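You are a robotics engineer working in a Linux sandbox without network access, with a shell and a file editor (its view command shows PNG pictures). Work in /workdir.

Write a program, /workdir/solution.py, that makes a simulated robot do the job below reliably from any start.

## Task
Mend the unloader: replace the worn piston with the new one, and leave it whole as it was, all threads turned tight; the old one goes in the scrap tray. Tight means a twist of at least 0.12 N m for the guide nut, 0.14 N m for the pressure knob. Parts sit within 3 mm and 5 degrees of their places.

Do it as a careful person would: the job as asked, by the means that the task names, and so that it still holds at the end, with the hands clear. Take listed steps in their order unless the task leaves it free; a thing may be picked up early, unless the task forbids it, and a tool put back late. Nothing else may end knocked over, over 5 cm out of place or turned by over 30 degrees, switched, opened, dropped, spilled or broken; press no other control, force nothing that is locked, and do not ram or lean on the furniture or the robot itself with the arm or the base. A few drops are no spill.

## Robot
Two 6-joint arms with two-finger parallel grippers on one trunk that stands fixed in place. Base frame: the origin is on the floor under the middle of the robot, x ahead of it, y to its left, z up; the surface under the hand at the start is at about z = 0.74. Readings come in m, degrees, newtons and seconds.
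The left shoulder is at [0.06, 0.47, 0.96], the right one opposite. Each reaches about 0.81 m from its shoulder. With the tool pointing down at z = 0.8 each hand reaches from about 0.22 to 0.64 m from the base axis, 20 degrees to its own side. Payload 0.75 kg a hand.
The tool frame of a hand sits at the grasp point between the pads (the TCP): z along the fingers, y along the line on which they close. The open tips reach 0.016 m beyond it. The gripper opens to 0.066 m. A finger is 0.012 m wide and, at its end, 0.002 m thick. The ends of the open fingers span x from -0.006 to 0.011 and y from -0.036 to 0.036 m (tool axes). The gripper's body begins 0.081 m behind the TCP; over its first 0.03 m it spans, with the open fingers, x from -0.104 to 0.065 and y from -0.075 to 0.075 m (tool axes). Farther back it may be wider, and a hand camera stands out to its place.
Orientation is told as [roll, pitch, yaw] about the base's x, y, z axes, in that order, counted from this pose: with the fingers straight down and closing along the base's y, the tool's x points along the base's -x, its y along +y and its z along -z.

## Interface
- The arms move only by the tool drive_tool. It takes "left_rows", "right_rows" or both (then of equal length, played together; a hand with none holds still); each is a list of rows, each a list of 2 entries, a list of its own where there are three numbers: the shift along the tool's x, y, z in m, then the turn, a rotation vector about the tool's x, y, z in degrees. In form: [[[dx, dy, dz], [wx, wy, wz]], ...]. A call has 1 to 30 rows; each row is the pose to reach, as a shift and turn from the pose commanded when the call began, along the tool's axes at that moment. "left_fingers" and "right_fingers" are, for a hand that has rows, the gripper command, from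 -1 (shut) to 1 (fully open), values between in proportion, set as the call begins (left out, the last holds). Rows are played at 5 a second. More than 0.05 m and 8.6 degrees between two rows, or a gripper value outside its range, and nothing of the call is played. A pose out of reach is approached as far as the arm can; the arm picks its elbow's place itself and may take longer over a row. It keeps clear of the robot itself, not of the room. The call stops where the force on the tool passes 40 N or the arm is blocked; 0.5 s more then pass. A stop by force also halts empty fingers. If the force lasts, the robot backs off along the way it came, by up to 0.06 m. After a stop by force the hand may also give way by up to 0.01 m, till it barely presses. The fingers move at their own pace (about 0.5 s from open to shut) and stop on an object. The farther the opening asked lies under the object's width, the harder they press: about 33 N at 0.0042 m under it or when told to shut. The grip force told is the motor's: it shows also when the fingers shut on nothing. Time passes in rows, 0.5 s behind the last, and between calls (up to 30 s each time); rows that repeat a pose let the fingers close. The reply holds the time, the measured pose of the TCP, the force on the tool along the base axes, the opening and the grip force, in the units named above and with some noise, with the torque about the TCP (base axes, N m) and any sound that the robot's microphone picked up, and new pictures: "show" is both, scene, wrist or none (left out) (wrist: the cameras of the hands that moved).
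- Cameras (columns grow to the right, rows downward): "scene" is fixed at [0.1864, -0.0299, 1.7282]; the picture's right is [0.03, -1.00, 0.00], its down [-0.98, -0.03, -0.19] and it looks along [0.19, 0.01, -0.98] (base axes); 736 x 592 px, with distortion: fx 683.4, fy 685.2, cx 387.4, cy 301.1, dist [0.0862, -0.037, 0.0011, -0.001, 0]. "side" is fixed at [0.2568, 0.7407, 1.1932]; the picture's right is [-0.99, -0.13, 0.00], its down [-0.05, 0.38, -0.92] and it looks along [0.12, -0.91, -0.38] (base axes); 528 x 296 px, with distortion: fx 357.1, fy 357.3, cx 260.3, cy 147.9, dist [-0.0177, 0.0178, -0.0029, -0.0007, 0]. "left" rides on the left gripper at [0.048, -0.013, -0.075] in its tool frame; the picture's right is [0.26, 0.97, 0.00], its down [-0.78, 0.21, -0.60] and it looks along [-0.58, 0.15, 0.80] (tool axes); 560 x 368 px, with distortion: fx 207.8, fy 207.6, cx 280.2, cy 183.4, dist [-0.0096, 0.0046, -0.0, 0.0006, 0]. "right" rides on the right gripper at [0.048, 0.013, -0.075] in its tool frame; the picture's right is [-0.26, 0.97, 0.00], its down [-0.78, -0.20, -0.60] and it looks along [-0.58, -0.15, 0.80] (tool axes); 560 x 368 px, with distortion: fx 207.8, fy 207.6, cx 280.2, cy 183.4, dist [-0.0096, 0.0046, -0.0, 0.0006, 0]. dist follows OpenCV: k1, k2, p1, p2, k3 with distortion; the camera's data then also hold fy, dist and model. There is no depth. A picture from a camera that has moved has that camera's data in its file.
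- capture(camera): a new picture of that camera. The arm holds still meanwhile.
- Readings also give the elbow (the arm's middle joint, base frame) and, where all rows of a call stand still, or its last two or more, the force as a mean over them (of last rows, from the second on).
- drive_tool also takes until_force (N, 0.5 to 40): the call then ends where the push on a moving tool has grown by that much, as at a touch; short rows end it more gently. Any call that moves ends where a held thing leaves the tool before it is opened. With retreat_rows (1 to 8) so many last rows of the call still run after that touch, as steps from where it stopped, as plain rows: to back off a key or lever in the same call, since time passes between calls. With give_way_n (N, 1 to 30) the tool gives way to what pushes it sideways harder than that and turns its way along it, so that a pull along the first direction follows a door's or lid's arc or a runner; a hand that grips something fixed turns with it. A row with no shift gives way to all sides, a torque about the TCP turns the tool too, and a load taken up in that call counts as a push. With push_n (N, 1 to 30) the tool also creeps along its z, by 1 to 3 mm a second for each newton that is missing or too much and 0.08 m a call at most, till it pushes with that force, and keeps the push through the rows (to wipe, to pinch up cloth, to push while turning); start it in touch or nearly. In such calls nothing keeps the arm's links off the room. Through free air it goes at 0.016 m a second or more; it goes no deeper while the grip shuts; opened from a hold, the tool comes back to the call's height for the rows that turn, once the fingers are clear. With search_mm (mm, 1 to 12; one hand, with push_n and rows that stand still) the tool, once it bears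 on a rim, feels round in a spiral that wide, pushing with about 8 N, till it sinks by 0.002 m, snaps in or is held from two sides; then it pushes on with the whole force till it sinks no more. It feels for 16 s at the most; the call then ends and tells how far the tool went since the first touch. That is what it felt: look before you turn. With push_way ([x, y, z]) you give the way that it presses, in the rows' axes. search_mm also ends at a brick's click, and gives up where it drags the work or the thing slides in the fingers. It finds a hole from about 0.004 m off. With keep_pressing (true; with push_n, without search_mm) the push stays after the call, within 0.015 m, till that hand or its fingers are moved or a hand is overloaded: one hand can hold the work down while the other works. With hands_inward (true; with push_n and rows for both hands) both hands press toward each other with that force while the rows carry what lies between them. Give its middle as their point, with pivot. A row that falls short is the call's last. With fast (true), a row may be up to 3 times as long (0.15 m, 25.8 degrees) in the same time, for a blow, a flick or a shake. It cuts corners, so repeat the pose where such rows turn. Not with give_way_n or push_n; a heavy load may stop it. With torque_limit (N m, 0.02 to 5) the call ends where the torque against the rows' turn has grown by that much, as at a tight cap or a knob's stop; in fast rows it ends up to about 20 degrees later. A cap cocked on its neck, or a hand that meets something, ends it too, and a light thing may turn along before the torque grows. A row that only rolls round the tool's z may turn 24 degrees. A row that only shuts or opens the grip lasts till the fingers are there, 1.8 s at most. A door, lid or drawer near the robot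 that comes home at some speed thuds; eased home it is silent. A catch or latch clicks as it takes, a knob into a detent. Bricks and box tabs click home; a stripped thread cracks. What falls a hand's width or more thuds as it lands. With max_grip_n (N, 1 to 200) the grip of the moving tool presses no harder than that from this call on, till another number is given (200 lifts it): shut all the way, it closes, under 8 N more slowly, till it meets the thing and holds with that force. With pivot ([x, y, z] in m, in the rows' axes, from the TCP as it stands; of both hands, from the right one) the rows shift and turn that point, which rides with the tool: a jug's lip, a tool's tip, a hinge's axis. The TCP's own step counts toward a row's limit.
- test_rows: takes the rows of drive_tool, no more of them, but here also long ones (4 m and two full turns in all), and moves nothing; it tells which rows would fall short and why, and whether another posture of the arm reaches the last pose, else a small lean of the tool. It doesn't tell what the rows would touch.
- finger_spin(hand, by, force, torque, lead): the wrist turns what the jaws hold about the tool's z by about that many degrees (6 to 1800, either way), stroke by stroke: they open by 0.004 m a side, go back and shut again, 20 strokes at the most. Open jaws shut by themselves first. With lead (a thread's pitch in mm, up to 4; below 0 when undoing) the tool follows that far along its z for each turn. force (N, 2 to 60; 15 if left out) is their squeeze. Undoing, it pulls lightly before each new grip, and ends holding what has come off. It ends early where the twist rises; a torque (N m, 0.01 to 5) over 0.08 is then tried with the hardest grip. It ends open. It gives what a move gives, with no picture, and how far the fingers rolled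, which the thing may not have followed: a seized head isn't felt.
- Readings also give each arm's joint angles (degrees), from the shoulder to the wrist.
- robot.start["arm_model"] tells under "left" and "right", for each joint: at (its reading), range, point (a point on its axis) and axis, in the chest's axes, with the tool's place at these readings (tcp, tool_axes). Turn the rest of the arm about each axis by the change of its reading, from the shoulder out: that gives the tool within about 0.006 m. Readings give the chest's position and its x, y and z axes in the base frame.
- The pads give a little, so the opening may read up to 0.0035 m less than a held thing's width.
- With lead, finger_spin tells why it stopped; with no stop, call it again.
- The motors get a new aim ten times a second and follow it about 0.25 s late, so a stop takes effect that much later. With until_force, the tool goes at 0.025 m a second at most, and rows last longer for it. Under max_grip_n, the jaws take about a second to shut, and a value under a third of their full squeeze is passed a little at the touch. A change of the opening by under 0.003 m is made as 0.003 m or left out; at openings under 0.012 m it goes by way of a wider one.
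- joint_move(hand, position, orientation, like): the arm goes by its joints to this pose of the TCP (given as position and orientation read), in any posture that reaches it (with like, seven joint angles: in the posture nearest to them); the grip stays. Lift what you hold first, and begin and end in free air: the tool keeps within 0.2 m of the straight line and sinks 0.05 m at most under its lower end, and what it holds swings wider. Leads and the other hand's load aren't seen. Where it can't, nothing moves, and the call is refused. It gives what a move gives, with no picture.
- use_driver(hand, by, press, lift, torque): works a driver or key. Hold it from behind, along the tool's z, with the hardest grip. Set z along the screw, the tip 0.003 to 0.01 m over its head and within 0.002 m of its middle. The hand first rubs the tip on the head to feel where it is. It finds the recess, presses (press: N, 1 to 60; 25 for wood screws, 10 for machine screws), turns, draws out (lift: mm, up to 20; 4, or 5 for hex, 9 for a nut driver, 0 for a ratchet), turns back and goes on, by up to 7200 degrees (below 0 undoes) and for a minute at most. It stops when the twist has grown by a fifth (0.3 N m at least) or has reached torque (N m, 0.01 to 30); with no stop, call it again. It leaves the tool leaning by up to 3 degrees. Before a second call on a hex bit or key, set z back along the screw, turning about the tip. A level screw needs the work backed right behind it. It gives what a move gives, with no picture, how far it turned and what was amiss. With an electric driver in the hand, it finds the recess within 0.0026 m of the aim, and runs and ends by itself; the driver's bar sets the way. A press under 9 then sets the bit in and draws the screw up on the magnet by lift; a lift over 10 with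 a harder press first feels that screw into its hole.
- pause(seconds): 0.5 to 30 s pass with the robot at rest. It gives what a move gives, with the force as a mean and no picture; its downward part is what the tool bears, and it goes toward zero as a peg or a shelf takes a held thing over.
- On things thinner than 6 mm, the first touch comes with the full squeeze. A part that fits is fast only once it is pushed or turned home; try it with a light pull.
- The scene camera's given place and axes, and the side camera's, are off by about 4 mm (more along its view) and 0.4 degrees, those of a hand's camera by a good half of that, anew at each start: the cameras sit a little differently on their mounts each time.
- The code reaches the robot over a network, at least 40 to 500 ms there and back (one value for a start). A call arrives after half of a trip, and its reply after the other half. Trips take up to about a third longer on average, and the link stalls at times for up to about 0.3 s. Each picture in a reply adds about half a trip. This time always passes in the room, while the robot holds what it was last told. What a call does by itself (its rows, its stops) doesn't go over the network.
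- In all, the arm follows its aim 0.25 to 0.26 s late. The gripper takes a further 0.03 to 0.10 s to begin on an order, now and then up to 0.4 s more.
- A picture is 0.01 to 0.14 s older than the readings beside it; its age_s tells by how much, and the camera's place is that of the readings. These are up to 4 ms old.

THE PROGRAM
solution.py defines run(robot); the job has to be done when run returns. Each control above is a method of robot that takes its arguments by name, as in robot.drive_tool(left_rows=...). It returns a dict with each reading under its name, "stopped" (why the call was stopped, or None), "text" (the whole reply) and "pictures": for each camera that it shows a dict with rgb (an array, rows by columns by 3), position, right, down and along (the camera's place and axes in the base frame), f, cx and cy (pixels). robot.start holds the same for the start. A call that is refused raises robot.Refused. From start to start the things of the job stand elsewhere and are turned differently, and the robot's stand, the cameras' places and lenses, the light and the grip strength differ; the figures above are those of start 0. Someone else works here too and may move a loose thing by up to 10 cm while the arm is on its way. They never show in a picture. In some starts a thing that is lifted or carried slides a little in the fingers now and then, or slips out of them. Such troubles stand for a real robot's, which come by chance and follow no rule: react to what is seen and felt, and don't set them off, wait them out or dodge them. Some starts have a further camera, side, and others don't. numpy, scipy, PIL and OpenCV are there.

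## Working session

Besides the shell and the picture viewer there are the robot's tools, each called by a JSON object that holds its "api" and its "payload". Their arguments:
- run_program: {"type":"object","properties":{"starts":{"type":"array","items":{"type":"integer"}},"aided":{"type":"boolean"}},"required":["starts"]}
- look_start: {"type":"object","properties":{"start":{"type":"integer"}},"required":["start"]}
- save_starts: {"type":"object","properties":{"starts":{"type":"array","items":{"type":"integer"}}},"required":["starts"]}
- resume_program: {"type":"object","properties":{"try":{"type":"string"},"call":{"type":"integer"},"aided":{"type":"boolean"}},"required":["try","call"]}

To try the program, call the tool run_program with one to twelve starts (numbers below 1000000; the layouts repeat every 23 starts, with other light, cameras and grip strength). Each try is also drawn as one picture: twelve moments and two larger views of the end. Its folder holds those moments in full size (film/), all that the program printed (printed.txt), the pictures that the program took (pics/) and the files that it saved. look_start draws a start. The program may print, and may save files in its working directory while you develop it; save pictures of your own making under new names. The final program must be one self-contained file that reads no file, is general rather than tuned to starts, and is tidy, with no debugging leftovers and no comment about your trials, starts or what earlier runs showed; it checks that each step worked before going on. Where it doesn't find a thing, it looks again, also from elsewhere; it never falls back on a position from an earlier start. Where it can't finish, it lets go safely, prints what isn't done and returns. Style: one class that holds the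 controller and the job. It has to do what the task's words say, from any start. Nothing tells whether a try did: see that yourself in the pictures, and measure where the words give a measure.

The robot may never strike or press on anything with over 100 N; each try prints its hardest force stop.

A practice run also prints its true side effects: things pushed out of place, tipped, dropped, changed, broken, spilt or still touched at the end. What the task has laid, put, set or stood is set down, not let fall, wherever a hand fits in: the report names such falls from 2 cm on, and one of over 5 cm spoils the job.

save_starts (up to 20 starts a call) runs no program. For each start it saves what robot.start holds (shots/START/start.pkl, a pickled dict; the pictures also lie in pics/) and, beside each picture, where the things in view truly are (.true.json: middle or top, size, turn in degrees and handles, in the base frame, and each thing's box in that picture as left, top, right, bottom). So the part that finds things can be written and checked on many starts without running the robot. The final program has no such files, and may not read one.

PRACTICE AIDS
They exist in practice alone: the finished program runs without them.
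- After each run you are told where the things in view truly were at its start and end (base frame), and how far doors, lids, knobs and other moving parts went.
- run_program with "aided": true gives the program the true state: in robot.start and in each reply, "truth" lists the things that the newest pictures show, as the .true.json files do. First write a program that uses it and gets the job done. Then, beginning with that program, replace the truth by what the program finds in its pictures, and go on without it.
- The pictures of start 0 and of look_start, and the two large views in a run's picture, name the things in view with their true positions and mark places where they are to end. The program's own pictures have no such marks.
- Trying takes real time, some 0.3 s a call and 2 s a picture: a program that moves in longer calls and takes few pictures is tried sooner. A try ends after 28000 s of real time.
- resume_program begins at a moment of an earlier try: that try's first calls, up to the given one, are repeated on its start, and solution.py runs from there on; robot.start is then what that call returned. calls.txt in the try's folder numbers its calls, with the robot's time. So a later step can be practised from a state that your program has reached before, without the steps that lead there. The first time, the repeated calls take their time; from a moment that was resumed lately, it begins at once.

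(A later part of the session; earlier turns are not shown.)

View /workdir/v/a.jpg

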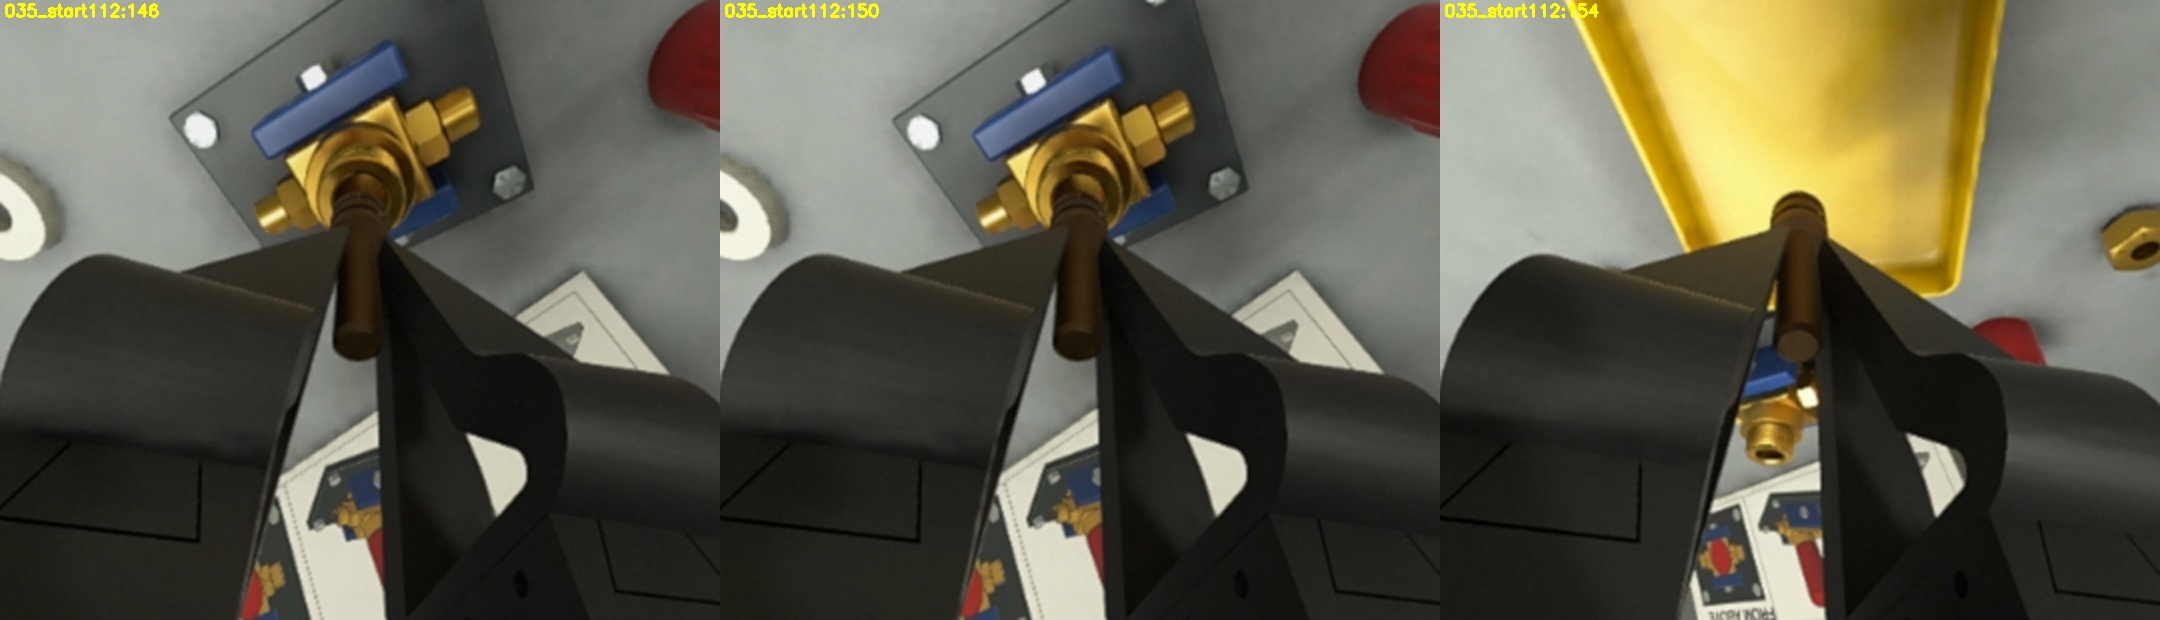

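{"api": "run_program", "payload": {"starts": [115,116,117,118,119,120,121,122,125,126,129,131], "aided": true}}

```text
start 115: the program ran to its end; ended at 554 s after 305 calls; force stops 0; side effects: none; picture: runs/036_start115/film.png
truly, at the start (base frame, m): new piston middle [0.332, -0.149, 0.772], turned -164.0 degrees; pressure knob middle [0.44, -0.07, 0.825], turned -90.0 degrees; scrap tray top [0.385, 0.146, 0.744], turned -81.0 degrees; scrap tray middle [0.385, 0.146, 0.753], turned -81.0 degrees; piston collar middle [0.38, -0.235, 0.747], turned -90.0 degrees; brush strip middle [0.41, -0.412, 0.758], turned 0.0 degrees; brush strip middle [0.41, -0.462, 0.758], turned 0.0 degrees
truly, at the end (base frame, m): new piston middle [0.44, -0.07, 0.812], turned -167.0 degrees; pressure knob middle [0.44, -0.07, 0.825], turned 110.0 degrees; worn piston middle [0.347, 0.1, 0.776], turned -74.0 degrees; scrap tray top [0.385, 0.146, 0.744], turned -81.0 degrees; brush strip middle [0.41, -0.412, 0.758], turned 0.0 degrees; brush strip middle [0.41, -0.462, 0.758], turned 0.0 degrees; brush strip middle [0.41, -0.512, 0.758], turned 0.0 degrees; brush strip middle [0.41, -0.562, 0.758], turned 0.0 degrees; piston collar middle [0.38, -0.235, 0.747], turned -90.0 degrees; scrap tray middle [0.385, 0.146, 0.753], turned -81.0 degrees
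The unloader is mended.

start 116: the program ran to its end; ended at 563 s after 322 calls; force stops 0; side effects: none; picture: runs/036_start116/film.png
truly, at the start (base frame, m): new piston middle [0.401, 0.036, 0.772], turned 138.0 degrees; pressure knob middle [0.44, 0.13, 0.825], turned -90.0 degrees; scrap tray top [0.414, 0.326, 0.744], turned -60.0 degrees; piston collar middle [0.38, -0.035, 0.747], turned -90.0 degrees; scrap tray middle [0.414, 0.326, 0.753], turned -60.0 degrees; brush strip middle [0.41, -0.212, 0.758], turned 0.0 degrees; brush strip middle [0.41, -0.262, 0.758], turned 0.0 degrees; leaflet middle [0.648, 0.089, 0.873], turned -89.0 degrees; brush strip middle [0.41, -0.312, 0.758], turned 0.0 degrees
truly, at the end (base frame, m): new piston middle [0.44, 0.13, 0.812], turned 149.0 degrees; valve spring middle [0.44, 0.13, 0.835], turned -87.0 degrees; guide nut middle [0.44, 0.13, 0.811], turned 32.0 degrees; pressure knob middle [0.44, 0.13, 0.825], turned 101.0 degrees; worn piston middle [0.413, 0.331, 0.776], turned -70.0 degrees; scrap tray top [0.414, 0.326, 0.744], turned -60.0 degrees; brush strip middle [0.41, -0.362, 0.758], turned 0.0 degrees; brush strip middle [0.41, -0.312, 0.758], turned 0.0 degrees; scrap tray middle [0.414, 0.326, 0.753], turned -60.0 degrees; brush strip middle [0.41, -0.262, 0.758], turned 0.0 degrees; brush strip middle [0.41, -0.212, 0.758], turned 0.0 degrees
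Trouble: the guide nut slipped out of the fingers.
The unloader is mended.

start 117: the program ran to its end; ended at 747 s after 439 calls; force stops 1, the hardest at 40 N; side effects: none; picture: runs/036_start117/film.png
truly, at the start (base frame, m): new piston middle [0.411, -0.188, 0.772], turned 72.0 degrees; pressure knob middle [0.44, 0.03, 0.825], turned -90.0 degrees; scrap tray top [0.352, 0.17, 0.744], turned -65.0 degrees; scrap tray middle [0.352, 0.17, 0.753], turned -65.0 degrees; piston collar middle [0.38, -0.135, 0.747], turned -90.0 degrees; brush strip middle [0.41, -0.312, 0.758], turned 0.0 degrees; brush strip middle [0.41, -0.362, 0.758], turned 0.0 degrees; leaflet middle [0.628, 0.109, 0.873], turned -84.0 degrees
truly, at the end (base frame, m): new piston middle [0.44, 0.03, 0.812], turned 102.0 degrees; guide nut middle [0.44, 0.03, 0.811], turned -19.0 degrees; pressure knob middle [0.44, 0.03, 0.825], turned 58.0 degrees; worn piston middle [0.333, 0.188, 0.752], turned -142.0 degrees; scrap tray top [0.351, 0.172, 0.744], turned -65.0 degrees; brush strip middle [0.41, -0.412, 0.758], turned 0.0 degrees; brush strip middle [0.41, -0.462, 0.758], turned 0.0 degrees; brush strip middle [0.41, -0.362, 0.758], turned 0.0 degrees; brush strip middle [0.41, -0.312, 0.758], turned 0.0 degrees; scrap tray middle [0.351, 0.172, 0.753], turned -65.0 degrees; piston collar middle [0.38, -0.135, 0.747], turned -90.0 degrees
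Trouble: the guide nut is still on its thread.
The unloader is mended.

start 118: the program ran to its end; ended at 692 s after 343 calls; force stops 0; side effects: none; picture: runs/036_start118/film.png
truly, at the start (base frame, m): new piston middle [0.276, -0.168, 0.772], turned 15.0 degrees; pressure knob middle [0.44, -0.02, 0.825], turned -90.0 degrees; scrap tray top [0.375, 0.133, 0.744], turned -98.0 degrees; piston collar middle [0.38, -0.185, 0.747], turned -90.0 degrees; brush strip middle [0.41, -0.362, 0.758], turned 0.0 degrees; leaflet middle [0.638, -0.08, 0.873], turned -93.0 degrees; scrap tray middle [0.375, 0.133, 0.753], turned -98.0 degrees; brush strip middle [0.41, -0.412, 0.758], turned 0.0 degrees; brush strip middle [0.41, -0.462, 0.758], turned 0.0 degrees; brush strip middle [0.41, -0.512, 0.758], turned 0.0 degrees
truly, at the end (base frame, m): new piston middle [0.44, -0.02, 0.812], turned 12.0 degrees; pressure knob middle [0.44, -0.02, 0.825], turned 106.0 degrees; worn piston middle [0.361, 0.1, 0.776], turned -78.0 degrees; scrap tray top [0.375, 0.133, 0.744], turned -98.0 degrees; brush strip middle [0.41, -0.412, 0.758], turned 0.0 degrees; brush strip middle [0.41, -0.462, 0.758], turned 0.0 degrees; brush strip middle [0.41, -0.362, 0.758], turned 0.0 degrees; brush strip middle [0.41, -0.512, 0.758], turned 0.0 degrees; piston collar middle [0.38, -0.185, 0.747], turned -90.0 degrees; scrap tray middle [0.375, 0.133, 0.753], turned -98.0 degrees
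Trouble: the pressure knob is not where it was.
The unloader is mended.

start 119: the program ran to its end; ended at 689 s after 346 calls; force stops 0; side effects: none; picture: runs/036_start119/film.png
truly, at the start (base frame, m): new piston middle [0.452, -0.162, 0.772], turned 19.0 degrees; pressure knob middle [0.44, -0.02, 0.825], turned -90.0 degrees; scrap tray top [0.362, 0.184, 0.744], turned -53.0 degrees; scrap tray middle [0.362, 0.184, 0.753], turned -53.0 degrees; piston collar middle [0.38, -0.185, 0.747], turned -90.0 degrees; brush strip middle [0.41, -0.362, 0.758], turned 0.0 degrees; brush strip middle [0.41, -0.412, 0.758], turned 0.0 degrees; leaflet middle [0.648, -0.061, 0.873], turned -101.0 degrees; brush strip middle [0.41, -0.462, 0.758], turned 0.0 degrees
truly, at the end (base frame, m): new piston middle [0.44, -0.02, 0.812], turned 27.0 degrees; pressure knob middle [0.44, -0.02, 0.825], turned 104.0 degrees; worn piston middle [0.342, 0.151, 0.776], turned -77.0 degrees; scrap tray top [0.362, 0.184, 0.744], turned -53.0 degrees; brush strip middle [0.41, -0.412, 0.758], turned 0.0 degrees; brush strip middle [0.41, -0.462, 0.758], turned 0.0 degrees; brush strip middle [0.41, -0.362, 0.758], turned 0.0 degrees; brush strip middle [0.41, -0.512, 0.758], turned 0.0 degrees; scrap tray middle [0.362, 0.184, 0.753], turned -53.0 degrees; piston collar middle [0.38, -0.185, 0.747], turned -90.0 degrees
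The unloader is mended.

start 120: the program ran to its end; ended at 583 s after 336 calls; force stops 0; side effects: none; picture: runs/036_start120/film.png
truly, at the start (base frame, m): new piston middle [0.303, -0.115, 0.772], turned 38.0 degrees; pressure knob middle [0.44, 0.03, 0.825], turned -90.0 degrees; scrap tray top [0.402, 0.218, 0.744], turned -119.0 degrees; piston collar middle [0.38, -0.135, 0.747], turned -90.0 degrees; scrap tray middle [0.402, 0.218, 0.753], turned -119.0 degrees; brush strip middle [0.41, -0.312, 0.758], turned 0.0 degrees; leaflet middle [0.649, -0.046, 0.873], turned -85.0 degrees; brush strip middle [0.41, -0.362, 0.758], turned 0.0 degrees; brush strip middle [0.41, -0.412, 0.758], turned 0.0 degrees; brush strip middle [0.41, -0.462, 0.758], turned 0.0 degrees
truly, at the end (base frame, m): new piston middle [0.44, 0.03, 0.812], turned 57.0 degrees; pressure knob middle [0.44, 0.03, 0.825], turned 114.0 degrees; worn piston middle [0.404, 0.22, 0.776], turned -76.0 degrees; scrap tray top [0.402, 0.218, 0.744], turned -119.0 degrees; brush strip middle [0.41, -0.412, 0.758], turned 0.0 degrees; brush strip middle [0.41, -0.462, 0.758], turned 0.0 degrees; brush strip middle [0.41, -0.362, 0.758], turned 0.0 degrees; brush strip middle [0.41, -0.312, 0.758], turned 0.0 degrees; scrap tray middle [0.402, 0.218, 0.753], turned -119.0 degrees; piston collar middle [0.38, -0.135, 0.747], turned -90.0 degrees
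The unloader is mended.

start 121: the program ran to its end; ended at 574 s after 314 calls; force stops 0; side effects: none; picture: runs/036_start121/film.png
truly, at the start (base frame, m): new piston middle [0.315, 0.009, 0.772], turned 152.0 degrees; pressure knob middle [0.44, -0.02, 0.825], turned -90.0 degrees; scrap tray top [0.421, 0.135, 0.744], turned -66.0 degrees; scrap tray middle [0.421, 0.135, 0.753], turned -66.0 degrees; piston collar middle [0.38, -0.185, 0.747], turned -90.0 degrees; brush strip middle [0.41, -0.362, 0.758], turned 0.0 degrees; leaflet middle [0.692, -0.026, 0.873], turned -102.0 degrees; brush strip middle [0.41, -0.412, 0.758], turned 0.0 degrees; brush strip middle [0.41, -0.462, 0.758], turned 0.0 degrees
truly, at the end (base frame, m): new piston middle [0.44, -0.02, 0.812], turned 148.0 degrees; pressure knob middle [0.44, -0.02, 0.825], turned 108.0 degrees; worn piston middle [0.391, 0.095, 0.776], turned -80.0 degrees; scrap tray top [0.421, 0.135, 0.744], turned -66.0 degrees; brush strip middle [0.41, -0.412, 0.758], turned 0.0 degrees; brush strip middle [0.41, -0.462, 0.758], turned 0.0 degrees; brush strip middle [0.41, -0.362, 0.758], turned 0.0 degrees; brush strip middle [0.41, -0.512, 0.758], turned 0.0 degrees; piston collar middle [0.38, -0.185, 0.747], turned -90.0 degrees; scrap tray middle [0.421, 0.135, 0.753], turned -66.0 degrees
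The unloader is mended.

start 122: the program ran to its end; ended at 585 s after 327 calls; force stops 0; side effects: none; picture: runs/036_start122/film.png
truly, at the start (base frame, m): new piston middle [0.39, 0.147, 0.772], turned -38.0 degrees; pressure knob middle [0.49, 0.08, 0.825], turned -90.0 degrees; scrap tray top [0.419, 0.246, 0.744], turned -89.0 degrees; piston collar middle [0.43, -0.085, 0.747], turned -90.0 degrees; scrap tray middle [0.419, 0.246, 0.753], turned -89.0 degrees; brush strip middle [0.46, -0.262, 0.758], turned 0.0 degrees; brush strip middle [0.46, -0.312, 0.758], turned 0.0 degrees; brush strip middle [0.46, -0.362, 0.758], turned 0.0 degrees; brush strip middle [0.46, -0.412, 0.758], turned 0.0 degrees; leaflet middle [0.7, 0.069, 0.873], turned -75.0 degrees
truly, at the end (base frame, m): new piston middle [0.49, 0.08, 0.812], turned -35.0 degrees; valve spring middle [0.491, 0.079, 0.835], turned -86.0 degrees; guide nut middle [0.49, 0.08, 0.811], turned 32.0 degrees; pressure knob middle [0.49, 0.08, 0.825], turned 97.0 degrees; worn piston middle [0.421, 0.247, 0.776], turned -80.0 degrees; scrap tray top [0.419, 0.246, 0.744], turned -89.0 degrees; brush strip middle [0.46, -0.412, 0.758], turned 0.0 degrees; brush strip middle [0.46, -0.362, 0.758], turned 0.0 degrees; brush strip middle [0.46, -0.312, 0.758], turned 0.0 degrees; scrap tray middle [0.419, 0.246, 0.753], turned -89.0 degrees; brush strip middle [0.46, -0.262, 0.758], turned 0.0 degrees
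The unloader is mended.

start 125: the program ran to its end; ended at 609 s after 314 calls; force stops 0; side effects: none; picture: runs/036_start125/film.png
truly, at the start (base frame, m): new piston middle [0.493, -0.006, 0.772], turned -130.0 degrees; pressure knob middle [0.49, 0.13, 0.825], turned -90.0 degrees; scrap tray top [0.359, 0.293, 0.744], turned -93.0 degrees; piston collar middle [0.43, -0.035, 0.747], turned -90.0 degrees; brush strip middle [0.46, -0.212, 0.758], turned 0.0 degrees; brush strip middle [0.46, -0.262, 0.758], turned 0.0 degrees; scrap tray middle [0.359, 0.293, 0.753], turned -93.0 degrees; brush strip middle [0.46, -0.312, 0.758], turned 0.0 degrees; brush strip middle [0.46, -0.362, 0.758], turned 0.0 degrees
truly, at the end (base frame, m): new piston middle [0.49, 0.13, 0.812], turned -122.0 degrees; valve spring middle [0.491, 0.129, 0.835], turned -88.0 degrees; guide nut middle [0.49, 0.13, 0.811], turned 51.0 degrees; pressure knob middle [0.49, 0.13, 0.825], turned 107.0 degrees; worn piston middle [0.361, 0.292, 0.776], turned -82.0 degrees; scrap tray top [0.359, 0.293, 0.744], turned -93.0 degrees; scrap tray middle [0.359, 0.293, 0.753], turned -93.0 degrees; brush strip middle [0.46, -0.362, 0.758], turned 0.0 degrees; brush strip middle [0.46, -0.312, 0.758], turned 0.0 degrees; brush strip middle [0.46, -0.262, 0.758], turned 0.0 degrees; brush strip middle [0.46, -0.212, 0.758], turned 0.0 degrees
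The unloader is mended.

start 126: the program ran to its end; ended at 548 s after 321 calls; force stops 0; side effects: none; picture: runs/036_start126/film.png
truly, at the start (base frame, m): new piston middle [0.289, -0.037, 0.772], turned -178.0 degrees; pressure knob middle [0.44, -0.07, 0.825], turned -90.0 degrees; scrap tray top [0.382, 0.118, 0.744], turned -95.0 degrees; piston collar middle [0.38, -0.235, 0.747], turned -90.0 degrees; scrap tray middle [0.382, 0.118, 0.753], turned -95.0 degrees; brush strip middle [0.41, -0.412, 0.758], turned 0.0 degrees; brush strip middle [0.41, -0.462, 0.758], turned 0.0 degrees
truly, at the end (base frame, m): new piston middle [0.44, -0.07, 0.812], turned 167.0 degrees; pressure knob middle [0.44, -0.07, 0.825], turned 117.0 degrees; worn piston middle [0.369, 0.101, 0.776], turned -75.0 degrees; scrap tray top [0.382, 0.118, 0.744], turned -95.0 degrees; brush strip middle [0.41, -0.412, 0.758], turned 0.0 degrees; brush strip middle [0.41, -0.462, 0.758], turned 0.0 degrees; brush strip middle [0.41, -0.512, 0.758], turned 0.0 degrees; brush strip middle [0.41, -0.562, 0.758], turned 0.0 degrees; piston collar middle [0.38, -0.235, 0.747], turned -90.0 degrees; scrap tray middle [0.382, 0.118, 0.753], turned -95.0 degrees
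The unloader is mended.

start 129: the program ran to its end; ended at 614 s after 317 calls; force stops 0; side effects: none; picture: runs/036_start129/film.png
truly, at the start (base frame, m): new piston middle [0.284, -0.103, 0.772], turned 59.0 degrees; pressure knob middle [0.44, 0.08, 0.825], turned -90.0 degrees; scrap tray top [0.414, 0.28, 0.744], turned -88.0 degrees; piston collar middle [0.38, -0.085, 0.747], turned -90.0 degrees; brush strip middle [0.41, -0.262, 0.758], turned 0.0 degrees; leaflet middle [0.659, 0.008, 0.873], turned -106.0 degrees; scrap tray middle [0.414, 0.28, 0.753], turned -88.0 degrees; brush strip middle [0.41, -0.312, 0.758], turned 0.0 degrees; brush strip middle [0.41, -0.362, 0.758], turned 0.0 degrees; brush strip middle [0.41, -0.412, 0.758], turned 0.0 degrees
truly, at the end (base frame, m): new piston middle [0.44, 0.08, 0.812], turned 82.0 degrees; guide nut middle [0.44, 0.08, 0.811], turned 42.0 degrees; pressure knob middle [0.44, 0.08, 0.825], turned 60.0 degrees; worn piston middle [0.415, 0.282, 0.776], turned -71.0 degrees; scrap tray top [0.414, 0.28, 0.744], turned -88.0 degrees; brush strip middle [0.41, -0.412, 0.758], turned 0.0 degrees; brush strip middle [0.41, -0.362, 0.758], turned 0.0 degrees; brush strip middle [0.41, -0.312, 0.758], turned 0.0 degrees; brush strip middle [0.41, -0.262, 0.758], turned 0.0 degrees; scrap tray middle [0.414, 0.28, 0.753], turned -88.0 degrees
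Trouble: the guide nut is not where it was.
The unloader is mended.

start 131: the program ran to its end; ended at 542 s after 309 calls; force stops 0; side effects: none; picture: runs/036_start131/film.png
truly, at the start (base frame, m): new piston middle [0.431, 0.056, 0.772], turned -154.0 degrees; pressure knob middle [0.44, 0.13, 0.825], turned -90.0 degrees; scrap tray top [0.359, 0.281, 0.744], turned -68.0 degrees; piston collar middle [0.38, -0.035, 0.747], turned -90.0 degrees; brush strip middle [0.41, -0.212, 0.758], turned 0.0 degrees; brush strip middle [0.41, -0.262, 0.758], turned 0.0 degrees; scrap tray middle [0.359, 0.281, 0.753], turned -68.0 degrees; brush strip middle [0.41, -0.312, 0.758], turned 0.0 degrees; brush strip middle [0.41, -0.362, 0.758], turned 0.0 degrees
truly, at the end (base frame, m): new piston middle [0.44, 0.13, 0.812], turned -147.0 degrees; valve spring middle [0.44, 0.129, 0.835], turned -84.0 degrees; guide nut middle [0.44, 0.13, 0.811], turned 32.0 degrees; pressure knob middle [0.44, 0.13, 0.825], turned 105.0 degrees; worn piston middle [0.359, 0.279, 0.776], turned -81.0 degrees; scrap tray top [0.359, 0.281, 0.744], turned -68.0 degrees; brush strip middle [0.41, -0.362, 0.758], turned 0.0 degrees; brush strip middle [0.41, -0.312, 0.758], turned 0.0 degrees; scrap tray middle [0.359, 0.281, 0.753], turned -68.0 degrees; brush strip middle [0.41, -0.262, 0.758], turned 0.0 degrees; brush strip middle [0.41, -0.212, 0.758], turned 0.0 degrees
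Trouble: the spring is not where it was.
The unloader is mended.
```

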